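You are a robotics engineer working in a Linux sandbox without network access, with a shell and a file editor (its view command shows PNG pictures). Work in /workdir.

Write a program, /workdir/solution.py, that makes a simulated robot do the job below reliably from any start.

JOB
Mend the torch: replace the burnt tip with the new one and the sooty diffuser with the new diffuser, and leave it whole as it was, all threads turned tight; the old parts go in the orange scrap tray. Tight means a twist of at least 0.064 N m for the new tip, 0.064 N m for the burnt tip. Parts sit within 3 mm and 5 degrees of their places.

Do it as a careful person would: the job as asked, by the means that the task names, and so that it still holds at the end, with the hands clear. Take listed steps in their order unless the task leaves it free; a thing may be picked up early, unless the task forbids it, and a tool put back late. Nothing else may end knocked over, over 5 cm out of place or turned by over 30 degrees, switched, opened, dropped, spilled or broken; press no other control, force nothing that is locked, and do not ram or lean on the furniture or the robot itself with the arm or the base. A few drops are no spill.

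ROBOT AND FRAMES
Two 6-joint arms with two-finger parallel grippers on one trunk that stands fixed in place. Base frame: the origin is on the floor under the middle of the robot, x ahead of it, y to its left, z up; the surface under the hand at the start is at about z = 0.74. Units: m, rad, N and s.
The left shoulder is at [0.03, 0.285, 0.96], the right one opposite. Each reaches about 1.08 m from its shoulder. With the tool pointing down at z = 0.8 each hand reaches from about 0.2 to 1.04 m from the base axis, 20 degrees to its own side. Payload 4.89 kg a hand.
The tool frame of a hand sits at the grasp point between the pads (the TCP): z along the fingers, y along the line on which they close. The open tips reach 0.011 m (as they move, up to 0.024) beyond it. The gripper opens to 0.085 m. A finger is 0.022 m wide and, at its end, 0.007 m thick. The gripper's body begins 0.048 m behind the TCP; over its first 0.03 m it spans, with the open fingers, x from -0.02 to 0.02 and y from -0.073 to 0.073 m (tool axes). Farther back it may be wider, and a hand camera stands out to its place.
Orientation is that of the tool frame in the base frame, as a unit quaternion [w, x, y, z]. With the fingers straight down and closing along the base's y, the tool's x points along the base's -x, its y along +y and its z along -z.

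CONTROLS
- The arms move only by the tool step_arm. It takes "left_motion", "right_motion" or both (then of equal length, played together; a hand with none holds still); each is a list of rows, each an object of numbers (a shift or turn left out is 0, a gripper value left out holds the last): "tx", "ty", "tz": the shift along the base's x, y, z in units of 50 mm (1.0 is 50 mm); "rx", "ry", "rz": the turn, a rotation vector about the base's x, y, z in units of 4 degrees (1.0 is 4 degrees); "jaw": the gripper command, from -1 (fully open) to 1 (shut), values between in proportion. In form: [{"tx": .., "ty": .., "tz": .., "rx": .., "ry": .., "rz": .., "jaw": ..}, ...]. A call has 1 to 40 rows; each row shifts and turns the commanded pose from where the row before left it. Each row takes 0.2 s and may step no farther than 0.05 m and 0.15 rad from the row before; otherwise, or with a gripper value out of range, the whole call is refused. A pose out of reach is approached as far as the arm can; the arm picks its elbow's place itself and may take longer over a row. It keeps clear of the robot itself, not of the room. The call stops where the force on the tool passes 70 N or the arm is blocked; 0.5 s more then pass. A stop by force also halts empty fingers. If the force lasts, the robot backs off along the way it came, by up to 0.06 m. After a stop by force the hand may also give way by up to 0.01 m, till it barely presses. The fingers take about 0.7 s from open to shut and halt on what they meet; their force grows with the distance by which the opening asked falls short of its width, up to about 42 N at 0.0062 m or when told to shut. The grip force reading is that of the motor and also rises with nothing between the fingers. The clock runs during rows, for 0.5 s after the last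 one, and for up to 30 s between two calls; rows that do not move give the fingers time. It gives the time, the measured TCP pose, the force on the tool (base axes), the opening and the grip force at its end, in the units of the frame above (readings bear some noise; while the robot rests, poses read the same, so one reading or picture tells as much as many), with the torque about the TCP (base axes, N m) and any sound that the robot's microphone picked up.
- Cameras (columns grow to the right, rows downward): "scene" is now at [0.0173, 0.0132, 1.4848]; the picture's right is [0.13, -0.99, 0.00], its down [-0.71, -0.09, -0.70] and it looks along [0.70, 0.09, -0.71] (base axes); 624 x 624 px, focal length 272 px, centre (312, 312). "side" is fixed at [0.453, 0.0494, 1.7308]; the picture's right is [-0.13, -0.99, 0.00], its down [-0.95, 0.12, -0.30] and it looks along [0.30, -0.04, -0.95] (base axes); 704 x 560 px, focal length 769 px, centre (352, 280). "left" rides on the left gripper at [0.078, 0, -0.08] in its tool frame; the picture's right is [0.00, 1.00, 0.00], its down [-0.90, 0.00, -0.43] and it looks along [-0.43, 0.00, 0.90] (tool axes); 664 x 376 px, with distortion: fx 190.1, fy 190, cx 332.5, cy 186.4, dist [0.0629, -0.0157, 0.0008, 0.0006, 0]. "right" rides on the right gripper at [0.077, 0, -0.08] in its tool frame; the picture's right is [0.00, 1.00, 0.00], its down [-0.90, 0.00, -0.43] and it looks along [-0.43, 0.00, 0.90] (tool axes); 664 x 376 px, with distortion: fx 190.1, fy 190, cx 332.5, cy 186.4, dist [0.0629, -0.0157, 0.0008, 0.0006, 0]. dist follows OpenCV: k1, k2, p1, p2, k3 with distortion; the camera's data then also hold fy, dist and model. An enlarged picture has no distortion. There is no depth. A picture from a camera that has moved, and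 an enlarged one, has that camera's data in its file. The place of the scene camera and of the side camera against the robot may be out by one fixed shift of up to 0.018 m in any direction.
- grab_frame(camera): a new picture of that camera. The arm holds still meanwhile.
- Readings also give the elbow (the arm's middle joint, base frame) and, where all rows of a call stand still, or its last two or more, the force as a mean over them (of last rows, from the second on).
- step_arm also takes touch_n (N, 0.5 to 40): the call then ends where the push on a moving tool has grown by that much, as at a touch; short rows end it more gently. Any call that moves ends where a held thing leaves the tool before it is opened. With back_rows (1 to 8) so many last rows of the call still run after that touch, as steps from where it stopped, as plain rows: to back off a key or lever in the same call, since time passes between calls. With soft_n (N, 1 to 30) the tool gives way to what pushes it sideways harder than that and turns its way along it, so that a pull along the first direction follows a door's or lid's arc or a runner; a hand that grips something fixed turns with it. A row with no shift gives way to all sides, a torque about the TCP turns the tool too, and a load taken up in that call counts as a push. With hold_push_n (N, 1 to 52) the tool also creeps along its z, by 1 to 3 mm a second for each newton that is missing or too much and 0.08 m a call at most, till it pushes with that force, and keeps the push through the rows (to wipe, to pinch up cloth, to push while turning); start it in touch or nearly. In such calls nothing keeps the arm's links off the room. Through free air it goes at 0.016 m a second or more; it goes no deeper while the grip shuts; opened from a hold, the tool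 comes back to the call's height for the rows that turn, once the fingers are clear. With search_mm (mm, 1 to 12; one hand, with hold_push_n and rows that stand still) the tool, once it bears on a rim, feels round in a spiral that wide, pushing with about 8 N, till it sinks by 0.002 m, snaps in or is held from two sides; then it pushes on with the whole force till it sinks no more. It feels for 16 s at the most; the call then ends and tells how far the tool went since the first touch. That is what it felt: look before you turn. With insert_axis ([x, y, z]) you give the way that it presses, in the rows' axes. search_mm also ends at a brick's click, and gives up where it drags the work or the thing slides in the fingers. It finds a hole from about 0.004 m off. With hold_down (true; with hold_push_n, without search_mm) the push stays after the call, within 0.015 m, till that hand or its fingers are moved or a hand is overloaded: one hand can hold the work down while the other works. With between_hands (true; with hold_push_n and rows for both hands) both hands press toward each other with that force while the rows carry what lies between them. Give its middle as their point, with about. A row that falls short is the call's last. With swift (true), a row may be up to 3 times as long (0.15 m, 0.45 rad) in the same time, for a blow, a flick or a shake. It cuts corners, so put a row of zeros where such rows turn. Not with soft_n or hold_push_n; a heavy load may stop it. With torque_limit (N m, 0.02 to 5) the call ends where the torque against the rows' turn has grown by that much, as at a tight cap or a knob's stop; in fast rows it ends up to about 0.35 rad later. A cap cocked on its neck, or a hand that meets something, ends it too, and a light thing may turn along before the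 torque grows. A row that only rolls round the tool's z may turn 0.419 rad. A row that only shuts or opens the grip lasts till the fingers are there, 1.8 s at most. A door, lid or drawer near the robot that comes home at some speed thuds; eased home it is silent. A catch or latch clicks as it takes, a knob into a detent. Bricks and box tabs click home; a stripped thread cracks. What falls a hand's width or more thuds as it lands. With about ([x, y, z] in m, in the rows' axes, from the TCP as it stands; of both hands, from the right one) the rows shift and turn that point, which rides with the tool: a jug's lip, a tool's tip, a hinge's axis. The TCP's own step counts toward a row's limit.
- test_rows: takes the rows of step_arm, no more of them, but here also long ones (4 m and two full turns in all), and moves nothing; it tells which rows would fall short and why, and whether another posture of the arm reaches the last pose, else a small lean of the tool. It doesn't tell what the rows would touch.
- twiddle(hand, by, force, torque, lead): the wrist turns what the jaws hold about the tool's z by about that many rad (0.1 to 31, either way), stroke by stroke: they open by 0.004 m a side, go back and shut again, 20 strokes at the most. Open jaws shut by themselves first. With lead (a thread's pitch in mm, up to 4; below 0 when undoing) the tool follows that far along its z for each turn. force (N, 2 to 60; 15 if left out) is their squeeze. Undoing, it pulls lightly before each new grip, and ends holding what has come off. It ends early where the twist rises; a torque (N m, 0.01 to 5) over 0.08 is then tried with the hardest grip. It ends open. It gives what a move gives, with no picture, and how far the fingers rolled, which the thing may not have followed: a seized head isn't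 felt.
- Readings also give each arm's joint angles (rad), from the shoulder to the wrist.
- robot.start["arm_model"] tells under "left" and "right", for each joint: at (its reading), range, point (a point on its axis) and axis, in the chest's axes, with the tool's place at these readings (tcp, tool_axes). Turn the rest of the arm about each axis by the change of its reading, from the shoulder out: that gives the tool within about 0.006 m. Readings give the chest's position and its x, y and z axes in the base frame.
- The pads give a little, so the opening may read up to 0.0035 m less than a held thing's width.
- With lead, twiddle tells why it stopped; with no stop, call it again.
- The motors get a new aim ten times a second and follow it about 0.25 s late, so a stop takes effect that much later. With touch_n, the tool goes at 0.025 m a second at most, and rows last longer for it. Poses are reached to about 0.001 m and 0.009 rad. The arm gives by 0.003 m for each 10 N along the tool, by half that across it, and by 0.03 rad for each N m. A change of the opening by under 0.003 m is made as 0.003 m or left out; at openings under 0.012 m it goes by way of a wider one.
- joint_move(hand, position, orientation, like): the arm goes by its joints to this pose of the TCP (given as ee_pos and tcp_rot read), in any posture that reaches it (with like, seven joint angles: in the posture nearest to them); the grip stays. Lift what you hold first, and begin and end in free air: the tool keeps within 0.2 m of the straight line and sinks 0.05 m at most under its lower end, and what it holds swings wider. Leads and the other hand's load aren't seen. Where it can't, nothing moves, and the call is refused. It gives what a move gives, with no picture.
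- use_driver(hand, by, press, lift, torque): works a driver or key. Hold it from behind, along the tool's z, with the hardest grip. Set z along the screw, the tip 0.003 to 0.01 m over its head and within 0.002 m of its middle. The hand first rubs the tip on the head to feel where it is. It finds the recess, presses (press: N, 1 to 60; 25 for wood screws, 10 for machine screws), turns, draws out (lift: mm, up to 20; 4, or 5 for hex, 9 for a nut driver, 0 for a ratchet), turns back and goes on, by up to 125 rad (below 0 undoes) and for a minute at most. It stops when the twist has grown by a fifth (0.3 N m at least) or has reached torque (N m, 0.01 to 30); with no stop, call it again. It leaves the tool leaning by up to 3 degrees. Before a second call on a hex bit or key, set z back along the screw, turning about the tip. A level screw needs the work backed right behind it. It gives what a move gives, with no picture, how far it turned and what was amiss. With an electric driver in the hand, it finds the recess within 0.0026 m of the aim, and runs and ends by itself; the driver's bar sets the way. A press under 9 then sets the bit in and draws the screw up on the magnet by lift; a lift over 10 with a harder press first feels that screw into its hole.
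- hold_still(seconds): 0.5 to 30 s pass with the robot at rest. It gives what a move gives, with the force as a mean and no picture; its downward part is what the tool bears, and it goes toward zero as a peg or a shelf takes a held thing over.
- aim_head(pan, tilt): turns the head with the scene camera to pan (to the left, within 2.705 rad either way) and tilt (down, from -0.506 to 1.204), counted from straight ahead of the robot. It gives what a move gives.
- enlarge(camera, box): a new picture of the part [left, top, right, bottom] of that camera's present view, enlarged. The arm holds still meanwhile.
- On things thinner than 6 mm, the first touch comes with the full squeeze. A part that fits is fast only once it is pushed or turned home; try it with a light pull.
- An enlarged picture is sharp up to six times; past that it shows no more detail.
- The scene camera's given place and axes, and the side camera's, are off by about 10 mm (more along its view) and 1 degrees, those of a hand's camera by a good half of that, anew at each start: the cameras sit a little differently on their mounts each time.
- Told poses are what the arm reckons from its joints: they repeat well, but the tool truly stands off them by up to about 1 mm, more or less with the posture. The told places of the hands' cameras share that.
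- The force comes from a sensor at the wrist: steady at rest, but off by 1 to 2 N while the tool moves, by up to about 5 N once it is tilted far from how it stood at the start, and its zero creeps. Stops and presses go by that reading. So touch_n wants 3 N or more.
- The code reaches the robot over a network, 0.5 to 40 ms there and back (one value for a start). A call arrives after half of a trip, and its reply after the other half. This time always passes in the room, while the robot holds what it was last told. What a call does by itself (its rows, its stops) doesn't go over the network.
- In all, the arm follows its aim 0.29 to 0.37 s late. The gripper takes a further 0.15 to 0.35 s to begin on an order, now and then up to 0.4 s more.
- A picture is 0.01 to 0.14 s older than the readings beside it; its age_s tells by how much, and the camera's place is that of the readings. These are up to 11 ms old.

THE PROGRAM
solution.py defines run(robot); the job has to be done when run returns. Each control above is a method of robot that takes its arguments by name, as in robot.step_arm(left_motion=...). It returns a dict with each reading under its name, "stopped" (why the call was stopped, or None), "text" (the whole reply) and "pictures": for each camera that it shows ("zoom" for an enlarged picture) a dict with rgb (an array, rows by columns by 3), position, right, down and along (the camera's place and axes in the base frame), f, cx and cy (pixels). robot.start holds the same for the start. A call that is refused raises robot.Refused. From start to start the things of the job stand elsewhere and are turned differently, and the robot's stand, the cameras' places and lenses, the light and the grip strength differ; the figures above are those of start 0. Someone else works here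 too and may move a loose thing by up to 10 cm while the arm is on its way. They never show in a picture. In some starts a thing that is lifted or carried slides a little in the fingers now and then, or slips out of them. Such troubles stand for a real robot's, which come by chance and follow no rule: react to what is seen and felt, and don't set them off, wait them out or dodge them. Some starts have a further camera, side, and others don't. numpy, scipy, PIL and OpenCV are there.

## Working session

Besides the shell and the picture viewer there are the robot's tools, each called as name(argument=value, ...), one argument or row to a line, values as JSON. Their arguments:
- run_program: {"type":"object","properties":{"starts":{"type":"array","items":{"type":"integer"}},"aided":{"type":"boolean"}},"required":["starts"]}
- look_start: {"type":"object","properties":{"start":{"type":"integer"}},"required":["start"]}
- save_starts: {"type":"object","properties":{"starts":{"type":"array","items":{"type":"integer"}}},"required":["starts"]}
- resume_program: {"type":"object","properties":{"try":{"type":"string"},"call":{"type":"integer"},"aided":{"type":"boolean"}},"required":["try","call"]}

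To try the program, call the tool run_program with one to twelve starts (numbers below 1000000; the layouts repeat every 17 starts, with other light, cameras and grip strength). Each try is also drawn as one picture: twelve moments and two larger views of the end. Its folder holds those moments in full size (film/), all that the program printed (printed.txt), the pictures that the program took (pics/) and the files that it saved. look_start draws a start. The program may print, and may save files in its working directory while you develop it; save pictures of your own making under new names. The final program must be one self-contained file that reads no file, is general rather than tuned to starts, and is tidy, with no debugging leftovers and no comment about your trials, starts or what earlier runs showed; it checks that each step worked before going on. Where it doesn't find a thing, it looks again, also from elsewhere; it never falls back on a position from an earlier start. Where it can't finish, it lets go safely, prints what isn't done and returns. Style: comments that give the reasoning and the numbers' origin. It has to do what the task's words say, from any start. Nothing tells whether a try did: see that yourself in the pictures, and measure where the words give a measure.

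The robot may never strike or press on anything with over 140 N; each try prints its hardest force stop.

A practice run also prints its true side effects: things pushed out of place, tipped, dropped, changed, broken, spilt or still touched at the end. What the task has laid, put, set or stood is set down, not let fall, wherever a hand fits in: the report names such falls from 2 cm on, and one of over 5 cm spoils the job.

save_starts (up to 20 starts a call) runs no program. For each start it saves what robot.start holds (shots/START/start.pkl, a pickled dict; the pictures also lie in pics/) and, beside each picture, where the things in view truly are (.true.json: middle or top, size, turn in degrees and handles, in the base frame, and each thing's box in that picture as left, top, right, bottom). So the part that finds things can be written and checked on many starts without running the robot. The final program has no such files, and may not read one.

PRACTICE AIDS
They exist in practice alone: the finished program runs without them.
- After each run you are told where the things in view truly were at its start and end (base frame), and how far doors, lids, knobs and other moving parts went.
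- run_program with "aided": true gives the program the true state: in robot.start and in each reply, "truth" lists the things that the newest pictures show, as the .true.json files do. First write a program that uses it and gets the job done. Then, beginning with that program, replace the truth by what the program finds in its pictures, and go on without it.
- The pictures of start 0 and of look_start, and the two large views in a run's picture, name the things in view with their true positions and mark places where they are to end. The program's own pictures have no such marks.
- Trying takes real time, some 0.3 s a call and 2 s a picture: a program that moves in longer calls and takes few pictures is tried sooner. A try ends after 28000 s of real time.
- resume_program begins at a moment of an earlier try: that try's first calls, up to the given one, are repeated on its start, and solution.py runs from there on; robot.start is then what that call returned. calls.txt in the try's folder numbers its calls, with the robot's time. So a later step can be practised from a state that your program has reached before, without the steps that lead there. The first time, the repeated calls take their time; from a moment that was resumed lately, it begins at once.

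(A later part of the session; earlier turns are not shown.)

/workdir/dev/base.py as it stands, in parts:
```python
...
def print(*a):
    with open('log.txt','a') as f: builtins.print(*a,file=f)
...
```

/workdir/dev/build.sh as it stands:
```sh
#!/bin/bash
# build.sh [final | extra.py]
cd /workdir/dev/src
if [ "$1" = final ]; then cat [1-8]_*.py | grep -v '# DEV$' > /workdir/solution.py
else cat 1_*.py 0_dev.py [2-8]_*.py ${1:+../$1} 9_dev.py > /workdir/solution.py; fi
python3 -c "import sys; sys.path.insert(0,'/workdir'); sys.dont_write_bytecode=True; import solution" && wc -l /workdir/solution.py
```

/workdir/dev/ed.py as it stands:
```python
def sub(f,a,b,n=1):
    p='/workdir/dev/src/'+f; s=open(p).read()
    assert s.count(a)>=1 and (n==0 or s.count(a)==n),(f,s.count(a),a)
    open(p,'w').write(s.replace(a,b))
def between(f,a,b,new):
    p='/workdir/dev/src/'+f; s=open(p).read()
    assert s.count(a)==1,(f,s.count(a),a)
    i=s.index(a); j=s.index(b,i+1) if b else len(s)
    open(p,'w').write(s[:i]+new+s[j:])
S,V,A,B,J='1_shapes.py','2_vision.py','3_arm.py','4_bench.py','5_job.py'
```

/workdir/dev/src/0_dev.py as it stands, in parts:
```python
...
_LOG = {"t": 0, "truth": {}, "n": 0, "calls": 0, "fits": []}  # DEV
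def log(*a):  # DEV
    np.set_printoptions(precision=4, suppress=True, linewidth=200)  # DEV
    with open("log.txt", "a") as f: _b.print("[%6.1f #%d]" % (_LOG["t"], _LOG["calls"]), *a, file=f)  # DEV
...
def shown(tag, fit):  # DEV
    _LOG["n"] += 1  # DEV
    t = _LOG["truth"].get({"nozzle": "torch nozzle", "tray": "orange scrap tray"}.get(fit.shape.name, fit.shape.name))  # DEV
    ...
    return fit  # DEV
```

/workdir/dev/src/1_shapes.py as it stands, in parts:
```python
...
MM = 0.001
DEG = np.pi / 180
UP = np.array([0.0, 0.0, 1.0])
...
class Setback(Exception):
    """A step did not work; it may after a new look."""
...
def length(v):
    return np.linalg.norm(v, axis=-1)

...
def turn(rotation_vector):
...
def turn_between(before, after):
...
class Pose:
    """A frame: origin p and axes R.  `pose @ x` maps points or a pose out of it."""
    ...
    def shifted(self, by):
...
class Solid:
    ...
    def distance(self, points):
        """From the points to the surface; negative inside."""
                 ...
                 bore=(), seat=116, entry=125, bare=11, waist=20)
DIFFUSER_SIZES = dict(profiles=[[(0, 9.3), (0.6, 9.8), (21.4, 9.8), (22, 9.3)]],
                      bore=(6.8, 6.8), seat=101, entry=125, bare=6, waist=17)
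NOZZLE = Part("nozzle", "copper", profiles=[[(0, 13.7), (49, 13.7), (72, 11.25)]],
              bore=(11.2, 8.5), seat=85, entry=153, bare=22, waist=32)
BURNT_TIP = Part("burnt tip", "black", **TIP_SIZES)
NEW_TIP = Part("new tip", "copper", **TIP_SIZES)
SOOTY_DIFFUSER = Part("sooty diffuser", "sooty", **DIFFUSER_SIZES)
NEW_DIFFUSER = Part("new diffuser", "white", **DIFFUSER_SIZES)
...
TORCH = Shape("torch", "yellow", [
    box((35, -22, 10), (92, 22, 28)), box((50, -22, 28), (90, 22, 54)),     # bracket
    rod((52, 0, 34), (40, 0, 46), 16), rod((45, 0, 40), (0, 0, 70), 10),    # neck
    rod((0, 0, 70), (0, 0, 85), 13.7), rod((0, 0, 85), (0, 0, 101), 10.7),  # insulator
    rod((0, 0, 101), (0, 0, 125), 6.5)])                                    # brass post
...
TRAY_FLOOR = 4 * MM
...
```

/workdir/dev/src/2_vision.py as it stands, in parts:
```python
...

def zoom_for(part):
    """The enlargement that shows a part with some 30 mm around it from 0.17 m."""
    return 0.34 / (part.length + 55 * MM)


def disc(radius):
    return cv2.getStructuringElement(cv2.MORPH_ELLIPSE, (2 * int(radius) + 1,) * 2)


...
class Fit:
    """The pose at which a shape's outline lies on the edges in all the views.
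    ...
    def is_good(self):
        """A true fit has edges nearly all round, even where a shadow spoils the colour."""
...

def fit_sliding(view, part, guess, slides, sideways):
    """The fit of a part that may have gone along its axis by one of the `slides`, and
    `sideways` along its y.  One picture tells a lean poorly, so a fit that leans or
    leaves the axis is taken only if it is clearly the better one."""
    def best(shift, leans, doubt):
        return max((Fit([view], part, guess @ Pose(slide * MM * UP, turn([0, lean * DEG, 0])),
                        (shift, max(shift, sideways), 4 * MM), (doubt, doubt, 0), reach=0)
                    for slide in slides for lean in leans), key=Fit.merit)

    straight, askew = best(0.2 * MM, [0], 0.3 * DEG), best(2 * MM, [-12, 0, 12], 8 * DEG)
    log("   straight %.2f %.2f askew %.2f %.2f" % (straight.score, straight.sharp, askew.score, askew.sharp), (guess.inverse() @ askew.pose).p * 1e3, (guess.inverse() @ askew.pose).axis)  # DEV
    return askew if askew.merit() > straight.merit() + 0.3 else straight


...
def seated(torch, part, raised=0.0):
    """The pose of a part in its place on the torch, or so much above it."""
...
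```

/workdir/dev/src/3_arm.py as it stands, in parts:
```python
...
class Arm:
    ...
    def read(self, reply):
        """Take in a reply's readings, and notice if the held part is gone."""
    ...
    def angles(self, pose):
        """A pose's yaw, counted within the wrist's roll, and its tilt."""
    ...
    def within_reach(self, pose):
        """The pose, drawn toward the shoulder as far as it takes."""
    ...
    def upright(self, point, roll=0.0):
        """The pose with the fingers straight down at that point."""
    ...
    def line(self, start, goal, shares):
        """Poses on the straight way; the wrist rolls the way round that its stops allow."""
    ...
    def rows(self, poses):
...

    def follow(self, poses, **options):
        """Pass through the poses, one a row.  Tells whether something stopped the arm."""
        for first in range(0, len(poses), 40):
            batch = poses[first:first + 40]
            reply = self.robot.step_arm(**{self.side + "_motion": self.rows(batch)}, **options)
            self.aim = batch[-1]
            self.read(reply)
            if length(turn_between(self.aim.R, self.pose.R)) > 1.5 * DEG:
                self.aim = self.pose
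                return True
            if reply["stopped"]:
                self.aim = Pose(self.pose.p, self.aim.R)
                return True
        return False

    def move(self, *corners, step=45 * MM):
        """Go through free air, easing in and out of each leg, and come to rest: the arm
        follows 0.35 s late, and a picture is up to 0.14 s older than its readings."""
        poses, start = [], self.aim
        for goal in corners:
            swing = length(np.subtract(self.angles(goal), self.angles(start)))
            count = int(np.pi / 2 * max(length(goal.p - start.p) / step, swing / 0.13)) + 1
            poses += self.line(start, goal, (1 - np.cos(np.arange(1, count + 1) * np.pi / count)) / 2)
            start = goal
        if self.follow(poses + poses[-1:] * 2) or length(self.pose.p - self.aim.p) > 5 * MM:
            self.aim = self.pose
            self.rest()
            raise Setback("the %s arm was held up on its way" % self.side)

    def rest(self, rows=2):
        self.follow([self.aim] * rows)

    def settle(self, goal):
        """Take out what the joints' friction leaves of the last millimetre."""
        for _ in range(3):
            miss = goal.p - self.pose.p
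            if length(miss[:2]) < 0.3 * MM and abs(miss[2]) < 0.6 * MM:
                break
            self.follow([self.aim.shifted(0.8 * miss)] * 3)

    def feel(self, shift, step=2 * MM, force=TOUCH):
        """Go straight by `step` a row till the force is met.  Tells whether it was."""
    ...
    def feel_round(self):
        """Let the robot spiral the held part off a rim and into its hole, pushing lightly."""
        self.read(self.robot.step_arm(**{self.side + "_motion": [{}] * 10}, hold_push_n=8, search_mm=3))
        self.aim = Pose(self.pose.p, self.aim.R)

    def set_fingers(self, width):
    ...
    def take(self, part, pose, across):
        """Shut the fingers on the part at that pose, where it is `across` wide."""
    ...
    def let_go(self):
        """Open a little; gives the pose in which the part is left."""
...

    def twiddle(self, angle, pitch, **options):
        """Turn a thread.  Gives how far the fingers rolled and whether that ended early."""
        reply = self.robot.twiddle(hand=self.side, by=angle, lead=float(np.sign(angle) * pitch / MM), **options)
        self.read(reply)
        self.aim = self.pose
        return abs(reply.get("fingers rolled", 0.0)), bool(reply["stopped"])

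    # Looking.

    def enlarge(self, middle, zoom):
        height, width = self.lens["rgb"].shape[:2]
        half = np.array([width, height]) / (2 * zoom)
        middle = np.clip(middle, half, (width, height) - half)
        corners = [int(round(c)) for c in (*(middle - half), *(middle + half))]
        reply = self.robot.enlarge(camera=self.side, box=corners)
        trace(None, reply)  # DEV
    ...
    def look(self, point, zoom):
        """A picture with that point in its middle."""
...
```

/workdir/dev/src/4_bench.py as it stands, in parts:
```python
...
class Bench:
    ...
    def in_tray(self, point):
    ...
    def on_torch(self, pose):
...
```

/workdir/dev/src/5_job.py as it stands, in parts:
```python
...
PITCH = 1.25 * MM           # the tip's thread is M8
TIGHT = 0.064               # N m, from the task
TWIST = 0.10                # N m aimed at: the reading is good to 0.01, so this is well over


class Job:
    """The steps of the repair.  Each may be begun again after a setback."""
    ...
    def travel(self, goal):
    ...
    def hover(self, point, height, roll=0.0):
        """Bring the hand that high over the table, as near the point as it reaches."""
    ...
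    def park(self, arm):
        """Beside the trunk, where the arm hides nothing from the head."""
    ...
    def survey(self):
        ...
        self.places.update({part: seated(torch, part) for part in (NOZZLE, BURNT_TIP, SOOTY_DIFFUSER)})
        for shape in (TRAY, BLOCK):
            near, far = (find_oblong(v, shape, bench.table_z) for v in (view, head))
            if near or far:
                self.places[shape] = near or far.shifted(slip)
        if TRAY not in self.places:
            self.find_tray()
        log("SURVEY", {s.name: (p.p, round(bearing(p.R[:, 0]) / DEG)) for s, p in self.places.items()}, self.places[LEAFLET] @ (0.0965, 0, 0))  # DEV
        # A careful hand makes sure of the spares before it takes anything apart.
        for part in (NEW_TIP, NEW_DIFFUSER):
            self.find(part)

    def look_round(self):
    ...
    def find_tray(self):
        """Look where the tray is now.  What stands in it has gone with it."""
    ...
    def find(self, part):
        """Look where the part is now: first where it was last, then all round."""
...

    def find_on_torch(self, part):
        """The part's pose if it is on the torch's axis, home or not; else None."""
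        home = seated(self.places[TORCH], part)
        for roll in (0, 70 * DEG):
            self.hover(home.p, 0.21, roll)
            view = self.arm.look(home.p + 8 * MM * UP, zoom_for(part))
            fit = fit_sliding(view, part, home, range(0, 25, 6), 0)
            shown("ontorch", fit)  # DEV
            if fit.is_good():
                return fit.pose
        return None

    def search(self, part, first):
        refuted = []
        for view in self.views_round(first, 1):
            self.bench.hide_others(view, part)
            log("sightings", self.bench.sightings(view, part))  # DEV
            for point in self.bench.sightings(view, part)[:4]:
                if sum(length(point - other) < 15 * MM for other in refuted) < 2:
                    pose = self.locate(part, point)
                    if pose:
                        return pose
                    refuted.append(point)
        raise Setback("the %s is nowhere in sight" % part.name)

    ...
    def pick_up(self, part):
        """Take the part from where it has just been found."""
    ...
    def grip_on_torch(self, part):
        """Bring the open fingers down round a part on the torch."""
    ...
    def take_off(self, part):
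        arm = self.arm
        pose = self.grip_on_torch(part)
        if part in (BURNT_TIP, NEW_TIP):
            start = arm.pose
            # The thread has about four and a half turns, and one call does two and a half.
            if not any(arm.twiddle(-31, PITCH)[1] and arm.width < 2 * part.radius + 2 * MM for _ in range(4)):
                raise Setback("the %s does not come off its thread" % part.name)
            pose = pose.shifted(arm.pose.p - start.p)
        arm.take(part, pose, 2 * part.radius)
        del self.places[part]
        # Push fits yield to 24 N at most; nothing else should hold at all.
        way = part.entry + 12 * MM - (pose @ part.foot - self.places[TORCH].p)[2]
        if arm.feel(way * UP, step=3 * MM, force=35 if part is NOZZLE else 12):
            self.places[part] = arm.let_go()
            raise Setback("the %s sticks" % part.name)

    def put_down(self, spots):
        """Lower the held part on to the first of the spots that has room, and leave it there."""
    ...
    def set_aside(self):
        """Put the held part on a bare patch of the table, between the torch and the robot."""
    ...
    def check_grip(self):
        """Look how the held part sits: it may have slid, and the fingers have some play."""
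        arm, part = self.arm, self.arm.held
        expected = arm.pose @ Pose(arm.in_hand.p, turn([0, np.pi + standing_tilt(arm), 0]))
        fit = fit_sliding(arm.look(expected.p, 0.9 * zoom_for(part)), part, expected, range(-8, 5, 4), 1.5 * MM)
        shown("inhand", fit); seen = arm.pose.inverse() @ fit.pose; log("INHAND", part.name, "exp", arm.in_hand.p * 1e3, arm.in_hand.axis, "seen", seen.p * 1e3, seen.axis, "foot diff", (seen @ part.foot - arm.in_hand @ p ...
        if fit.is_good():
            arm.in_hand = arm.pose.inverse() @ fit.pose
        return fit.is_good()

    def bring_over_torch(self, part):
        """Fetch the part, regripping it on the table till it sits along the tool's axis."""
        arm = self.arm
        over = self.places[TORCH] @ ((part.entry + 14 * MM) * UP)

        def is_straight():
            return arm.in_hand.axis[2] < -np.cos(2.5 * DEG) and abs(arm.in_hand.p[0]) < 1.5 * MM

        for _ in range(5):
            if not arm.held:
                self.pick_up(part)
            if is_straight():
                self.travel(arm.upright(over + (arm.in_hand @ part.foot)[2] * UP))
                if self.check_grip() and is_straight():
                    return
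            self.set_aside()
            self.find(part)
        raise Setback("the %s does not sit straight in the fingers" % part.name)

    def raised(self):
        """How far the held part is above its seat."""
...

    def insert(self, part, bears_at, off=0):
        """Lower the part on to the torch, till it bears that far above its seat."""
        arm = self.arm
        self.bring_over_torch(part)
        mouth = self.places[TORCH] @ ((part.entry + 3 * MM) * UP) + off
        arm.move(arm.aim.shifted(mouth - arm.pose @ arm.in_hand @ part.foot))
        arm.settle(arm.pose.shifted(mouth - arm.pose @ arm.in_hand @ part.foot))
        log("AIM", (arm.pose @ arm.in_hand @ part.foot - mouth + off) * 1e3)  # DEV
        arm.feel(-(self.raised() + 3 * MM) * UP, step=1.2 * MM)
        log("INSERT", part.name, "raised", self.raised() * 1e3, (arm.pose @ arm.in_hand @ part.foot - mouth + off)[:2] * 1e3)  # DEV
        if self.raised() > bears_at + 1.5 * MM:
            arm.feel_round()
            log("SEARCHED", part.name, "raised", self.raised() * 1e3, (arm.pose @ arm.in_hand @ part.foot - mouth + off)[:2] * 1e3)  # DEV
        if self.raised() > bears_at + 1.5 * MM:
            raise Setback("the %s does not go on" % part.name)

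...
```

```bash
cd /workdir/dev; cp -r src src_bak_ctx3; cat > /tmp/e1.py <<'EOF'
from ed import *
# shapes
sub(S,'''profiles=[[(0, 9.3), (0.6, 9.8), (21.4, 9.8), (22, 9.3)]]''','''profiles=[[(0, 9.4), (0.5, 9.85), (21.8, 9.85)]]''')
# vision
between(V,'def zoom_for','def disc','''def zoom_for(part, distance=0.17):
    """The enlargement that shows a part with some 30 mm around it from that distance."""
    return 2 * distance / (part.length + 55 * MM)


''')
sub(V,'def fit_sliding(view, part,','def fit_sliding(views, part,')
sub(V,'max((Fit([view], part, guess @ Pose(slide','max((Fit(views, part, guess @ Pose(slide')
# arm
between(A,'    def follow(self','    def rest(self','''    def follow(self, poses, **options):
        """Pass through the poses, one a row.  Tells whether something stopped the arm."""
        for first in range(0, len(poses), 40):
            batch = poses[first:first + 40]
            reply = self.robot.step_arm(**{self.side + "_motion": self.rows(batch)}, **options)
            self.aim = batch[-1]
            self.read(reply)
            if reply["stopped"]:
                self.aim = self.pose
                return True
        return False

    def move(self, *corners, step=45 * MM):
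        """Go through free air, easing in and out of each leg, and come to rest: the arm
        follows 0.35 s late, and a picture is up to 0.14 s older than its readings."""
        poses, start = [], self.aim
        for goal in corners:
            swing = length(np.subtract(self.angles(goal), self.angles(start)))
            count = int(np.pi / 2 * max(length(goal.p - start.p) / step, swing / 0.13)) + 1
            poses += self.line(start, goal, (1 - np.cos(np.arange(1, count + 1) * np.pi / count)) / 2)
            start = goal
        stopped = self.follow(poses + poses[-1:] * 2)
        shift, angle = length(self.pose.p - self.aim.p), length(turn_between(self.aim.R, self.pose.R))
        if shift > 3 * MM or angle > DEG:       # well beyond the arm's 1 mm and 0.009 rad
            self.aim = self.pose
        if stopped or shift > 6 * MM or angle > 3 * DEG:
            raise Setback("the %s arm was held up on its way" % self.side)

''')
sub(A,'if length(miss[:2]) < 0.3 * MM and abs(miss[2]) < 0.6 * MM:','if length(miss[:2]) < 0.5 * MM and abs(miss[2]) < MM:')
sub(A,'''hold_push_n=8, search_mm=3))
        self.aim = Pose(self.pose.p, self.aim.R)''','''hold_push_n=8, search_mm=3))
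        self.aim = self.pose''')
between(A,'    def twiddle(self','    # Looking.','''    def twiddle(self, pitch, **options):
        """Turn a thread (out, for a pitch below 0) till the robot stops; gives its reason.
        One call does two and a half turns, so four are more than the tip's thread has."""
        for _ in range(4):
            reply = self.robot.twiddle(hand=self.side, by=float(np.copysign(31, pitch)), lead=pitch / MM, **options)
            self.read(reply)
            self.aim = self.pose
            if reply["stopped"]:
                break
        return reply["stopped"] or ""

''')
# job
between(J,'    def find_on_torch','    def search','''    def find_on_torch(self, part):
        """The part's pose if it is on the torch's axis, home or not; else None."""
        home = seated(self.places[TORCH], part)
        for rolls in ((75, 0), (-100, -30)):
            views = []
            for roll in rolls:
                self.hover(home.p, 0.21, roll * DEG)
                views.append(self.arm.look(home.p + 8 * MM * UP, zoom_for(part)))
            fit = fit_sliding(views, part, home, range(0, 25, 6), 0)
            shown("ontorch", fit)  # DEV
            if fit.is_good():
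                return fit.pose
        return None

''')
sub(J,'''        # A careful hand makes sure of the spares before it takes anything apart.
        for part in (NEW_TIP, NEW_DIFFUSER):
            self.find(part)
''','')
between(J,'''            # The thread has about four''','''            pose = pose.shifted(arm.pose.p - start.p)''','''            if "come off" not in arm.twiddle(-PITCH):
                raise Setback("the %s does not come off its thread" % part.name)
''')
sub(J,'fit_sliding(arm.look(expected.p, 0.9 * zoom_for(part)), part, expected, range(-8, 5, 4), 1.5 * MM)','fit_sliding([arm.look(expected.p, zoom_for(part, 0.13))], part, expected, range(-16, 5, 4), 1.5 * MM)')
sub(J,'(part.entry + 14 * MM) * UP)','(part.entry + 25 * MM) * UP)')
sub(J,'self.travel(arm.upright(over + (arm.in_hand @ part.foot)[2] * UP))','self.travel(arm.within_reach(arm.upright(over + (arm.in_hand @ part.foot)[2] * UP)))')
between(J,'    def insert(self','',
'''    def insert(self, part, bears_at, snags_at):
        """Lower the part on to the torch till it bears that far above its seat.  At
        `snags_at` is the lowest ledge on which it can hang instead."""
        arm = self.arm
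        self.bring_over_torch(part)
        mouth = self.places[TORCH] @ ((part.entry + 3 * MM) * UP)
        arm.move(arm.aim.shifted(mouth - arm.pose @ arm.in_hand @ part.foot))
        arm.settle(arm.pose.shifted(mouth - arm.pose @ arm.in_hand @ part.foot))
        log("AIM", (arm.pose @ arm.in_hand @ part.foot - mouth) * 1e3)  # DEV
        arm.feel(-(self.raised() + 3 * MM) * UP, step=1.2 * MM)
        log("INSERT", part.name, "raised", self.raised() * 1e3, (arm.pose @ arm.in_hand @ part.foot - mouth)[:2] * 1e3)  # DEV
        for _ in range(2):
            if self.raised() > bears_at + (snags_at - bears_at) / 4:
                arm.feel_round()
                log("SEARCHED", part.name, "raised", self.raised() * 1e3, (arm.pose @ arm.in_hand @ part.foot - mouth)[:2] * 1e3)  # DEV
        if self.raised() > (bears_at + snags_at) / 2:
            raise Setback("the %s does not go on" % part.name)

    def is_home(self, part):
        """The task allows 3 mm and 5 degrees; the pictures are good to a third of that."""
        pose = self.find(part)
        log("HOME?", part.name, (pose.p - seated(self.places[TORCH], part).p) * 1e3, pose.axis)  # DEV
        return (length(pose.p - seated(self.places[TORCH], part).p) < 2 * MM
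                and pose.axis[2] > np.cos(3.3 * DEG))

    def is_in_tray(self, part):
        self.find_tray()
        return self.bench.in_tray(self.find(part).p)

    def withdraw(self, part):
        """Leave a part on the torch and see that it is home."""
        if self.arm.held:
            self.places[part] = self.arm.let_go()
        self.arm.move(self.arm.aim.shifted((part.length - part.bare + 12 * MM) * UP), step=15 * MM)
        if not self.is_home(part):
            raise Setback("the %s is not home" % part.name)

    def twist_borne(self):
        """Turn the tip on with the hardest grip, a degree at a time, and give the greatest
        twist that it bore in two readings running.  The pads slip before the thread is hurt."""
        arm = self.arm
        zeros, twists = [], [0.0]
        for _ in range(4):
            arm.rest()
            zeros.append(arm.twist)
        arm.set_fingers(0)
        while len(twists) < 16 and np.mean(twists[-2:]) < TWIST:
            arm.follow([Pose(arm.aim.p, turn(-DEG * UP) @ arm.aim.R)] * 2)
            twists.append(arm.twist - np.mean(zeros))
        log("PROOF", zeros, np.round(twists, 3))  # DEV
        arm.set_fingers(arm.width + 10 * MM)
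        return np.convolve(twists, (0.5, 0.5)).max()

    # The steps.

    def find_spares(self):
        """Make sure of the new parts before anything is taken apart."""
        self.find(NEW_TIP)
        self.find(NEW_DIFFUSER)

    def remove_nozzle(self):
        if not self.arm.held and self.bench.on_torch(self.find(NOZZLE)):
            self.take_off(NOZZLE)
        if self.arm.held:
            self.set_aside()

    def discard(self, part):
        if not self.arm.held:
            if self.is_in_tray(part):
                return
            self.pick_up(part)
        tray = self.find_tray()
        side = 1 if part is BURNT_TIP else -1           # leave room for the fingers between the two
        self.put_down([tray @ (side * x * MM, 0, TRAY_FLOOR) for x in (20, -20, 0, 35, -35)])
        if not self.is_in_tray(part):
            raise Setback("the %s is not in the tray" % part.name)

    def fit_diffuser(self):
        if self.arm.held or not self.is_home(NEW_DIFFUSER):
            self.insert(NEW_DIFFUSER, bears_at=0, snags_at=12 * MM)     # the post has a step
            self.withdraw(NEW_DIFFUSER)

    def fit_tip(self):
        arm = self.arm
        if arm.held or not self.is_home(NEW_TIP):
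            self.insert(NEW_TIP, bears_at=4.5 * MM, snags_at=9 * MM)    # half the stub is plain
            arm.held, self.places[NEW_TIP] = None, seated(self.places[TORCH], NEW_TIP)
        else:
            self.grip_on_torch(NEW_TIP)
        twist = self.twist_borne() if arm.twiddle(PITCH, torque=TWIST) else 0.0
        self.withdraw(NEW_TIP)
        if twist < TIGHT + TWIST_NOISE:
            raise Setback("the new tip bore a twist of only %.3f N m" % twist)
        print("The new tip bore a twist of %.2f N m." % twist)

    def fit_nozzle(self):
        arm = self.arm
        if arm.held or not self.is_home(NOZZLE):
            self.insert(NOZZLE, bears_at=12 * MM, snags_at=37 * MM)     # on the diffuser's rim
        else:
            arm.take(NOZZLE, self.grip_on_torch(NOZZLE), 2 * NOZZLE.radius)
        if not arm.feel(-25 * MM * UP, step=1.5 * MM, force=PUSH_FIT):
            raise Setback("the nozzle met no seat")
        log("PRESSED", self.raised() * 1e3, self.arm.heard)  # DEV
        self.withdraw(NOZZLE)

    def recover(self):
        """Get the hand up into free air, whatever it was doing."""
        arm = self.arm
        if not arm.held:
            arm.set_fingers(arm.width + 10 * MM)
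        rise = self.bench.table_z + 0.22 - arm.aim.p[2]
        if rise > 0 and arm.feel(arm.within_reach(arm.aim.shifted(rise * UP)).p - arm.aim.p, 5 * MM, PUSH_FIT):
            raise Setback("the hand is caught")

    def attempt(self, step):
        """Do a step, up to six times over.  Gives None, or the last setback."""
        setback = None
        for _ in range(6):
            try:
                if setback:
                    self.recover()
                step()
                return None
            except (Setback, self.robot.Refused, ValueError, cv2.error) as error:   # or an odd picture
                log("SETBACK", error, "" if isinstance(error, Setback) else __import__("traceback").format_exc())  # DEV
                setback = error
                if isinstance(error, Slipped):
                    self.lost_at[error.part] = Pose(error.point)
        return setback

    def leave(self):
        """Put down whatever is still in the hand, and take the arm away."""
        self.recover()
        if self.arm.held:
            self.set_aside()
        self.park(self.arm)


def run(robot):
    job = Job(robot)
    steps = [("find the torch", job.survey),
             ("find the new parts", job.find_spares),
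             ("pull the nozzle off", job.remove_nozzle),
             ("put the burnt tip in the tray", lambda: job.discard(BURNT_TIP)),
             ("put the sooty diffuser in the tray", lambda: job.discard(SOOTY_DIFFUSER)),
             ("slip the new diffuser on", job.fit_diffuser),
             ("screw the new tip in", job.fit_tip),
             ("press the nozzle on", job.fit_nozzle)]
    for number, (_, step) in enumerate(steps):
        log("STEP", _)  # DEV
        setback = job.attempt(step)
        if setback:
            print("Stopped: %s.  Not done: %s." % (setback, "; ".join(name for name, _ in steps[number:])))
            break
    else:
        print("The torch is mended and the old parts are in the tray.")
    setback = job.attempt(job.leave)
    if setback:
        print("Not done: take the hand away, since %s." % setback)
''')
sub(J,'''TWIST = 0.10                # N m aimed at: the reading is good to 0.01, so this is well over
''','''TWIST_NOISE = 0.01          # N m; the wrist's sensor reads in such steps
TWIST = 0.10                # N m aimed at: well over tight, and turned with the hardest grip
PUSH_FIT = 26.0             # N; push fits take 24 N at most
''')
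EOF
cp /tmp/e1.py e_tmp.py && python3 e_tmp.py && rm e_tmp.py
cat > x2.py <<'EOF'
# experiment: how far does the tip turn in the proof, and what twist undoes it
def _yaw(job, name):
    job.arm.look(job.arm.pose.p, 3)
    t=_LOG["truth"].get(name); return {k:t[k] for k in t if k not in ("name","box","size")} if t else None
_tb = Job.twist_borne
def undo(job,name,n=14):
    arm=job.arm
    z=np.mean([arm.rest() or arm.twist for _ in range(4)])
    arm.set_fingers(0); out=[]
    for i in range(n):
        arm.follow([Pose(arm.aim.p, turn(2*DEG * UP) @ arm.aim.R)] * 2); out.append(arm.twist-z)
        if i%4==1: log("XX undo", i, _yaw(job,name))
    log("XX UNDO", name, np.round(out,3))
    arm.set_fingers(arm.width+.01)
def twist_borne(self):
    log("XX after twiddle", _yaw(self,"new tip"))
    r=_tb(self)
    log("XX after proof", _yaw(self,"new tip"))
    undo(self,"new tip")
    log("XX tw", self.arm.twiddle(PITCH, torque=0.064), _yaw(self,"new tip"))
    log("XX tw", self.arm.twiddle(PITCH, torque=0.1), _yaw(self,"new tip"))
    r=_tb(self)
    log("XX after proof", _yaw(self,"new tip"))
    return r
Job.twist_borne=twist_borne
_g=Job.grip_on_torch
def grip(self,part):
    p=_g(self,part)
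    if part is BURNT_TIP:
        log("XX burnt", _yaw(self,"burnt tip")); undo(self,"burnt tip")
    return p
Job.grip_on_torch=grip
EOF
./build.sh x2.py
```

```text
1632 /workdir/solution.py
```

run_program(
  starts=[13,1,2,3,4,6],
  aided=true,
)

```text
start 13: the program ran to its end; ended at 744 s after 288 calls; force stops 0; side effects: none; picture: runs/011_start13/film.png
truly, at the start (base frame, m): new diffuser middle [0.662, 0.02, 0.751], turned -148.0 degrees; new tip middle [0.598, -0.141, 0.758], turned -155.0 degrees; torch nozzle middle [0.784, 0.0, 0.861], turned -90.0 degrees; burnt tip middle [0.784, 0.0, 0.875], turned -90.0 degrees; orange scrap tray top [0.791, 0.195, 0.744], turned -94.0 degrees; orange scrap tray middle [0.791, 0.195, 0.755], turned -94.0 degrees
truly, at the end (base frame, m): new diffuser middle [0.784, 0.0, 0.852], turned -152.0 degrees; new tip middle [0.784, 0.0, 0.875], turned -163.0 degrees; torch nozzle middle [0.784, 0.0, 0.861], turned -89.0 degrees; burnt tip middle [0.784, 0.208, 0.75], turned -62.0 degrees; sooty diffuser middle [0.797, 0.177, 0.755], turned -63.0 degrees; orange scrap tray top [0.791, 0.195, 0.744], turned -94.0 degrees
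The new tip bore a twist of 0.12 N m.
The torch is mended and the old parts are in the tray.
sim 744 s, cpu 16 s, calls 288

start 1: the program ran to its end; ended at 717 s after 271 calls; force stops 0; side effects: none; picture: runs/011_start1/film.png
truly, at the start (base frame, m): new diffuser middle [0.714, -0.258, 0.751], turned 155.0 degrees; new tip middle [0.926, -0.299, 0.758], turned -30.0 degrees; torch nozzle middle [0.784, -0.1, 0.861], turned -90.0 degrees; burnt tip middle [0.784, -0.1, 0.875], turned -90.0 degrees; orange scrap tray top [0.722, 0.103, 0.744], turned -67.0 degrees; orange scrap tray middle [0.722, 0.103, 0.755], turned -67.0 degrees
truly, at the end (base frame, m): new diffuser middle [0.784, -0.1, 0.852], turned 167.0 degrees; new tip middle [0.784, -0.1, 0.875], turned -12.0 degrees; torch nozzle middle [0.784, -0.1, 0.861], turned -90.0 degrees; burnt tip middle [0.715, 0.121, 0.762], turned -73.0 degrees; sooty diffuser middle [0.73, 0.085, 0.755], turned -76.0 degrees; orange scrap tray top [0.722, 0.103, 0.744], turned -67.0 degrees
The new tip bore a twist of 0.10 N m.
The torch is mended and the old parts are in the tray.
sim 717 s, cpu 14 s, calls 271

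start 2: the program ran to its end; ended at 721 s after 284 calls; force stops 0; side effects: none; picture: runs/011_start2/film.png
truly, at the start (base frame, m): new diffuser middle [0.717, -0.062, 0.751], turned -27.0 degrees; new tip middle [0.925, -0.211, 0.758], turned -43.0 degrees; torch nozzle middle [0.834, -0.05, 0.861], turned -90.0 degrees; burnt tip middle [0.834, -0.05, 0.875], turned -90.0 degrees; orange scrap tray top [0.67, 0.119, 0.744], turned -73.0 degrees; orange scrap tray middle [0.67, 0.119, 0.755], turned -73.0 degrees
truly, at the end (base frame, m): new diffuser middle [0.834, -0.05, 0.852], turned -28.0 degrees; new tip middle [0.834, -0.05, 0.875], turned -32.0 degrees; torch nozzle middle [0.834, -0.05, 0.861], turned -89.0 degrees; burnt tip middle [0.668, 0.136, 0.762], turned -75.0 degrees; sooty diffuser middle [0.677, 0.098, 0.755], turned -61.0 degrees; orange scrap tray top [0.67, 0.119, 0.744], turned -73.0 degrees
The new tip bore a twist of 0.13 N m.
The torch is mended and the old parts are in the tray.
sim 720 s, cpu 14 s, calls 284

start 3: the program ran to its end; ended at 747 s after 277 calls; force stops 0; side effects: none; picture: runs/011_start3/film.png
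truly, at the start (base frame, m): new diffuser middle [0.675, -0.276, 0.751], turned 24.0 degrees; new tip middle [0.923, -0.318, 0.758], turned 158.0 degrees; torch nozzle middle [0.784, -0.05, 0.861], turned -90.0 degrees; burnt tip middle [0.784, -0.05, 0.875], turned -90.0 degrees; orange scrap tray top [0.689, 0.178, 0.744], turned -57.0 degrees; orange scrap tray middle [0.689, 0.178, 0.755], turned -57.0 degrees
truly, at the end (base frame, m): new diffuser middle [0.784, -0.05, 0.852], turned 40.0 degrees; new tip middle [0.784, -0.05, 0.875], turned 177.0 degrees; torch nozzle middle [0.784, -0.05, 0.861], turned -89.0 degrees; burnt tip middle [0.683, 0.196, 0.762], turned -77.0 degrees; sooty diffuser middle [0.702, 0.161, 0.755], turned -72.0 degrees; orange scrap tray top [0.689, 0.178, 0.744], turned -57.0 degrees
The new tip bore a twist of 0.12 N m.
The torch is mended and the old parts are in the tray.
sim 747 s, cpu 15 s, calls 277

start 4: the program ran to its end; ended at 771 s after 309 calls; force stops 0; side effects: none; picture: runs/011_start4/film.png
truly, at the start (base frame, m): new diffuser middle [0.631, -0.097, 0.751], turned 1.0 degrees; new tip middle [0.799, -0.186, 0.758], turned -56.0 degrees; torch nozzle middle [0.684, -0.05, 0.861], turned -90.0 degrees; burnt tip middle [0.684, -0.05, 0.875], turned -90.0 degrees; orange scrap tray top [0.66, 0.23, 0.744], turned -50.0 degrees; orange scrap tray middle [0.66, 0.23, 0.755], turned -50.0 degrees; leaflet middle [0.904, 0.067, 0.873], turned -95.0 degrees
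truly, at the end (base frame, m): new diffuser middle [0.684, -0.05, 0.852], turned 4.0 degrees; new tip middle [0.684, -0.05, 0.875], turned -43.0 degrees; torch nozzle middle [0.684, -0.05, 0.861], turned -87.0 degrees; burnt tip middle [0.649, 0.245, 0.762], turned -76.0 degrees; sooty diffuser middle [0.674, 0.212, 0.755], turned -71.0 degrees; orange scrap tray top [0.66, 0.23, 0.744], turned -50.0 degrees
The new tip bore a twist of 0.11 N m.
The torch is mended and the old parts are in the tray.
sim 771 s, cpu 16 s, calls 309

start 6: the program ran to its end; ended at 726 s after 262 calls; force stops 0; side effects: none; picture: runs/011_start6/film.png
truly, at the start (base frame, m): new diffuser middle [0.686, -0.258, 0.751], turned -171.0 degrees; new tip middle [0.796, -0.296, 0.758], turned 80.0 degrees; torch nozzle middle [0.834, -0.1, 0.861], turned -90.0 degrees; burnt tip middle [0.834, -0.1, 0.875], turned -90.0 degrees; orange scrap tray top [0.789, 0.095, 0.744], turned -70.0 degrees; orange scrap tray middle [0.789, 0.095, 0.755], turned -70.0 degrees
truly, at the end (base frame, m): new diffuser middle [0.834, -0.1, 0.852], turned -155.0 degrees; new tip middle [0.834, -0.1, 0.875], turned 95.0 degrees; torch nozzle middle [0.834, -0.1, 0.861], turned -92.0 degrees; burnt tip middle [0.787, 0.112, 0.762], turned -75.0 degrees; sooty diffuser middle [0.799, 0.074, 0.755], turned -49.0 degrees; orange scrap tray top [0.789, 0.095, 0.744], turned -70.0 degrees
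The new tip bore a twist of 0.11 N m.
The torch is mended and the old parts are in the tray.
sim 726 s, cpu 14 s, calls 262
```

```bash
cd /workdir; for r in 13 1 2; do echo == $r; grep -h "XX\|PROOF" runs/011_start$r/log.txt | sed -E 's/([0-9]\.[0-9]{4})[0-9]+/\1/g; s/ +/ /g' | cut -c1-200; done
```

```text
== 13
[ 157.6 #76] XX burnt {'centre': [0.784, 0.0, 0.875], 'yaw': -90.0, 'tilt': 0, 'foot_top_z': [0.856, 0.893]}
[ 165.1 #84] XX undo 1 {'centre': [0.784, 0.0, 0.875], 'yaw': -87.0, 'tilt': 0, 'foot_top_z': [0.856, 0.893]}
[ 169.3 #89] XX undo 5 {'centre': [0.784, 0.0, 0.875], 'yaw': -79.0, 'tilt': 0, 'foot_top_z': [0.856, 0.893]}
[ 173.5 #94] XX undo 9 {'centre': [0.784, 0.0, 0.875], 'yaw': -72.0, 'tilt': 0, 'foot_top_z': [0.856, 0.893]}
[ 177.7 #99] XX undo 13 {'centre': [0.784, 0.0, 0.875], 'yaw': -64.0, 'tilt': 0, 'foot_top_z': [0.856, 0.893]}
[ 177.7 #99] XX UNDO burnt tip [-0.1 -0.1 -0.1 -0.08 -0.1 -0.08 -0.06 -0.05 -0.07 -0.05 -0.05 -0.04 -0.03 -0.03]
[ 586.4 #195] XX after twiddle {'centre': [0.784, 0.0, 0.875], 'yaw': -155.0, 'tilt': 0, 'foot_top_z': [0.856, 0.893]}
[ 603.3 #211] PROOF [0.01, 0.01, 0.01, 0.01] [0. 0.03 0.09 0.04 0.08 0.03 0.05 0.05 0.04 0.07 0.07 0.14]
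[ 604.5 #213] XX after proof {'centre': [0.784, 0.0, 0.875], 'yaw': -163.0, 'tilt': 0, 'foot_top_z': [0.856, 0.893]}
[ 612.3 #221] XX undo 1 {'centre': [0.784, 0.0, 0.875], 'yaw': -160.0, 'tilt': 0, 'foot_top_z': [0.856, 0.893]}
[ 616.5 #226] XX undo 5 {'centre': [0.784, 0.0, 0.875], 'yaw': -152.0, 'tilt': 0, 'foot_top_z': [0.856, 0.893]}
[ 620.7 #231] XX undo 9 {'centre': [0.784, 0.0, 0.875], 'yaw': -145.0, 'tilt': 0, 'foot_top_z': [0.856, 0.893]}
[ 624.9 #236] XX undo 13 {'centre': [0.784, 0.0, 0.875], 'yaw': -138.0, 'tilt': 0, 'foot_top_z': [0.856, 0.893]}
[ 624.9 #236] XX UNDO new tip [-0.112 -0.112 -0.082 -0.103 -0.073 -0.073 -0.092 -0.012 -0.042 -0.032 -0.022 -0.042 -0.042 -0.022]
[ 638.3 #239] XX tw the twist at the wrist rose to the torque asked for {'centre': [0.784, 0.0, 0.875], 'yaw': -148.0, 'tilt': 0, 'foot_top_z': [0.856, 0.893]}
[ 650.7 #241] XX tw the twist at the wrist rose to the torque asked for {'centre': [0.784, 0.0, 0.875], 'yaw': -158.0, 'tilt': 0, 'foot_top_z': [0.856, 0.893]}
[ 664.7 #254] PROOF [0.02, 0.02, 0.02, 0.02] [0. 0.06 0.1 0.04 0.04 0.04 0.07 0.06 0.18]
[ 666.0 #256] XX after proof {'centre': [0.784, 0.0, 0.875], 'yaw': -163.0, 'tilt': 0, 'foot_top_z': [0.856, 0.893]}
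== 1
[ 140.8 #68] XX burnt {'centre': [0.784, -0.1, 0.875], 'yaw': -90.0, 'tilt': 0, 'foot_top_z': [0.856, 0.893]}
[ 148.7 #76] XX undo 1 {'centre': [0.784, -0.1, 0.875], 'yaw': -87.0, 'tilt': 0, 'foot_top_z': [0.856, 0.893]}
[ 153.0 #81] XX undo 5 {'centre': [0.784, -0.1, 0.875], 'yaw': -79.0, 'tilt': 0, 'foot_top_z': [0.856, 0.893]}
[ 157.3 #86] XX undo 9 {'centre': [0.784, -0.1, 0.875], 'yaw': -71.0, 'tilt': 0, 'foot_top_z': [0.856, 0.893]}
[ 161.6 #91] XX undo 13 {'centre': [0.784, -0.1, 0.875], 'yaw': -62.0, 'tilt': 0, 'foot_top_z': [0.856, 0.893]}
[ 161.6 #91] XX UNDO burnt tip [-0.14 -0.11 -0.14 -0.11 -0.1 -0.09 -0.09 -0.06 -0.05 -0.05 -0.04 -0.05 -0.02 -0.03]
[ 563.3 #184] XX after twiddle {'centre': [0.784, -0.1, 0.875], 'yaw': -4.0, 'tilt': 0, 'foot_top_z': [0.856, 0.893]}
[ 579.5 #199] PROOF [0.0, -0.01, 0.0, 0.0] [0. 0.062 0.012 0.053 0.042 0.022 0.062 0.042 0.053 0.132 0.092]
[ 580.8 #201] XX after proof {'centre': [0.784, -0.1, 0.875], 'yaw': -11.0, 'tilt': 0, 'foot_top_z': [0.856, 0.893]}
[ 588.7 #209] XX undo 1 {'centre': [0.784, -0.1, 0.875], 'yaw': -7.0, 'tilt': 0, 'foot_top_z': [0.856, 0.893]}
[ 593.0 #214] XX undo 5 {'centre': [0.784, -0.1, 0.875], 'yaw': 0.0, 'tilt': 0, 'foot_top_z': [0.856, 0.893]}
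[ 597.3 #219] XX undo 9 {'centre': [0.784, -0.1, 0.875], 'yaw': 8.0, 'tilt': 0, 'foot_top_z': [0.856, 0.893]}
[ 601.6 #224] XX undo 13 {'centre': [0.784, -0.1, 0.875], 'yaw': 16.0, 'tilt': 0, 'foot_top_z': [0.856, 0.893]}
[ 601.6 #224] XX UNDO new tip [-0.1 -0.09 -0.08 -0.03 -0.04 -0.04 -0.05 -0.05 -0.04 -0.04 -0.03 -0.02 -0.02 -0.01]
[ 615.9 #227] XX tw the twist at the wrist rose to the torque asked for {'centre': [0.784, -0.1, 0.875], 'yaw': -1.0, 'tilt': 0, 'foot_top_z': [0.856, 0.893]}
[ 628.6 #229] XX tw the twist at the wrist rose to the torque asked for {'centre': [0.784, -0.1, 0.875], 'yaw': -9.0, 'tilt': 0, 'foot_top_z': [0.856, 0.893]}
[ 637.6 #237] PROOF [-0.01, -0.01, -0.01, 0.0] [0. 0.078 0.118 0.088]
[ 638.6 #239] XX after proof {'centre': [0.784, -0.1, 0.875], 'yaw': -12.0, 'tilt': 0, 'foot_top_z': [0.856, 0.893]}
== 2
[ 140.3 #70] XX burnt {'centre': [0.834, -0.05, 0.875], 'yaw': -90.0, 'tilt': 0, 'foot_top_z': [0.856, 0.893]}
[ 147.8 #78] XX undo 1 {'centre': [0.834, -0.05, 0.875], 'yaw': -87.0, 'tilt': 0, 'foot_top_z': [0.856, 0.893]}
[ 152.0 #83] XX undo 5 {'centre': [0.834, -0.05, 0.875], 'yaw': -79.0, 'tilt': 0, 'foot_top_z': [0.856, 0.893]}
[ 156.2 #88] XX undo 9 {'centre': [0.834, -0.05, 0.875], 'yaw': -71.0, 'tilt': 0, 'foot_top_z': [0.856, 0.893]}
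[ 160.4 #93] XX undo 13 {'centre': [0.834, -0.05, 0.875], 'yaw': -63.0, 'tilt': 0, 'foot_top_z': [0.856, 0.893]}
[ 160.4 #93] XX UNDO burnt tip [-0.092 -0.103 -0.103 -0.103 -0.103 -0.092 -0.082 -0.052 -0.062 -0.062 -0.042 -0.042 -0.032 -0.012]
[ 554.1 #184] XX after twiddle {'centre': [0.834, -0.05, 0.875], 'yaw': -19.0, 'tilt': 0, 'foot_top_z': [0.856, 0.893]}
[ 571.0 #200] PROOF [0.01, 0.0, 0.0, 0.0] [0. 0.078 0.028 0.028 0.068 0.038 0.098 0.088 0.048 0.088 0.108 0.118]
[ 572.2 #202] XX after proof {'centre': [0.834, -0.05, 0.875], 'yaw': -27.0, 'tilt': 0, 'foot_top_z': [0.856, 0.893]}
[ 580.0 #210] XX undo 1 {'centre': [0.834, -0.05, 0.875], 'yaw': -23.0, 'tilt': 0, 'foot_top_z': [0.856, 0.893]}
[ 584.2 #215] XX undo 5 {'centre': [0.834, -0.05, 0.875], 'yaw': -16.0, 'tilt': 0, 'foot_top_z': [0.856, 0.893]}
[ 588.4 #220] XX undo 9 {'centre': [0.834, -0.05, 0.875], 'yaw': -8.0, 'tilt': 0, 'foot_top_z': [0.856, 0.893]}
[ 592.6 #225] XX undo 13 {'centre': [0.834, -0.05, 0.875], 'yaw': 0.0, 'tilt': 0, 'foot_top_z': [0.856, 0.893]}
[ 592.6 #225] XX UNDO new tip [-0.068 -0.058 -0.068 -0.018 -0.058 -0.038 -0.048 -0.048 -0.068 -0.038 -0.038 -0.028 -0.018 -0.018]
[ 606.6 #228] XX tw the twist at the wrist rose to the torque asked for {'centre': [0.834, -0.05, 0.875], 'yaw': -18.0, 'tilt': 0, 'foot_top_z': [0.856, 0.893]}
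[ 619.0 #230] XX tw the twist at the wrist rose to the torque asked for {'centre': [0.834, -0.05, 0.875], 'yaw': -26.0, 'tilt': 0, 'foot_top_z': [0.856, 0.893]}
[ 633.8 #244] PROOF [-0.01, 0.0, -0.01, -0.01] [0. 0.018 0.098 0.068 0.078 0.098 0.078 0.048 0.108 0.148]
[ 635.1 #246] XX after proof {'centre': [0.834, -0.05, 0.875], 'yaw': -32.0, 'tilt': 0, 'foot_top_z': [0.856, 0.893]}
```

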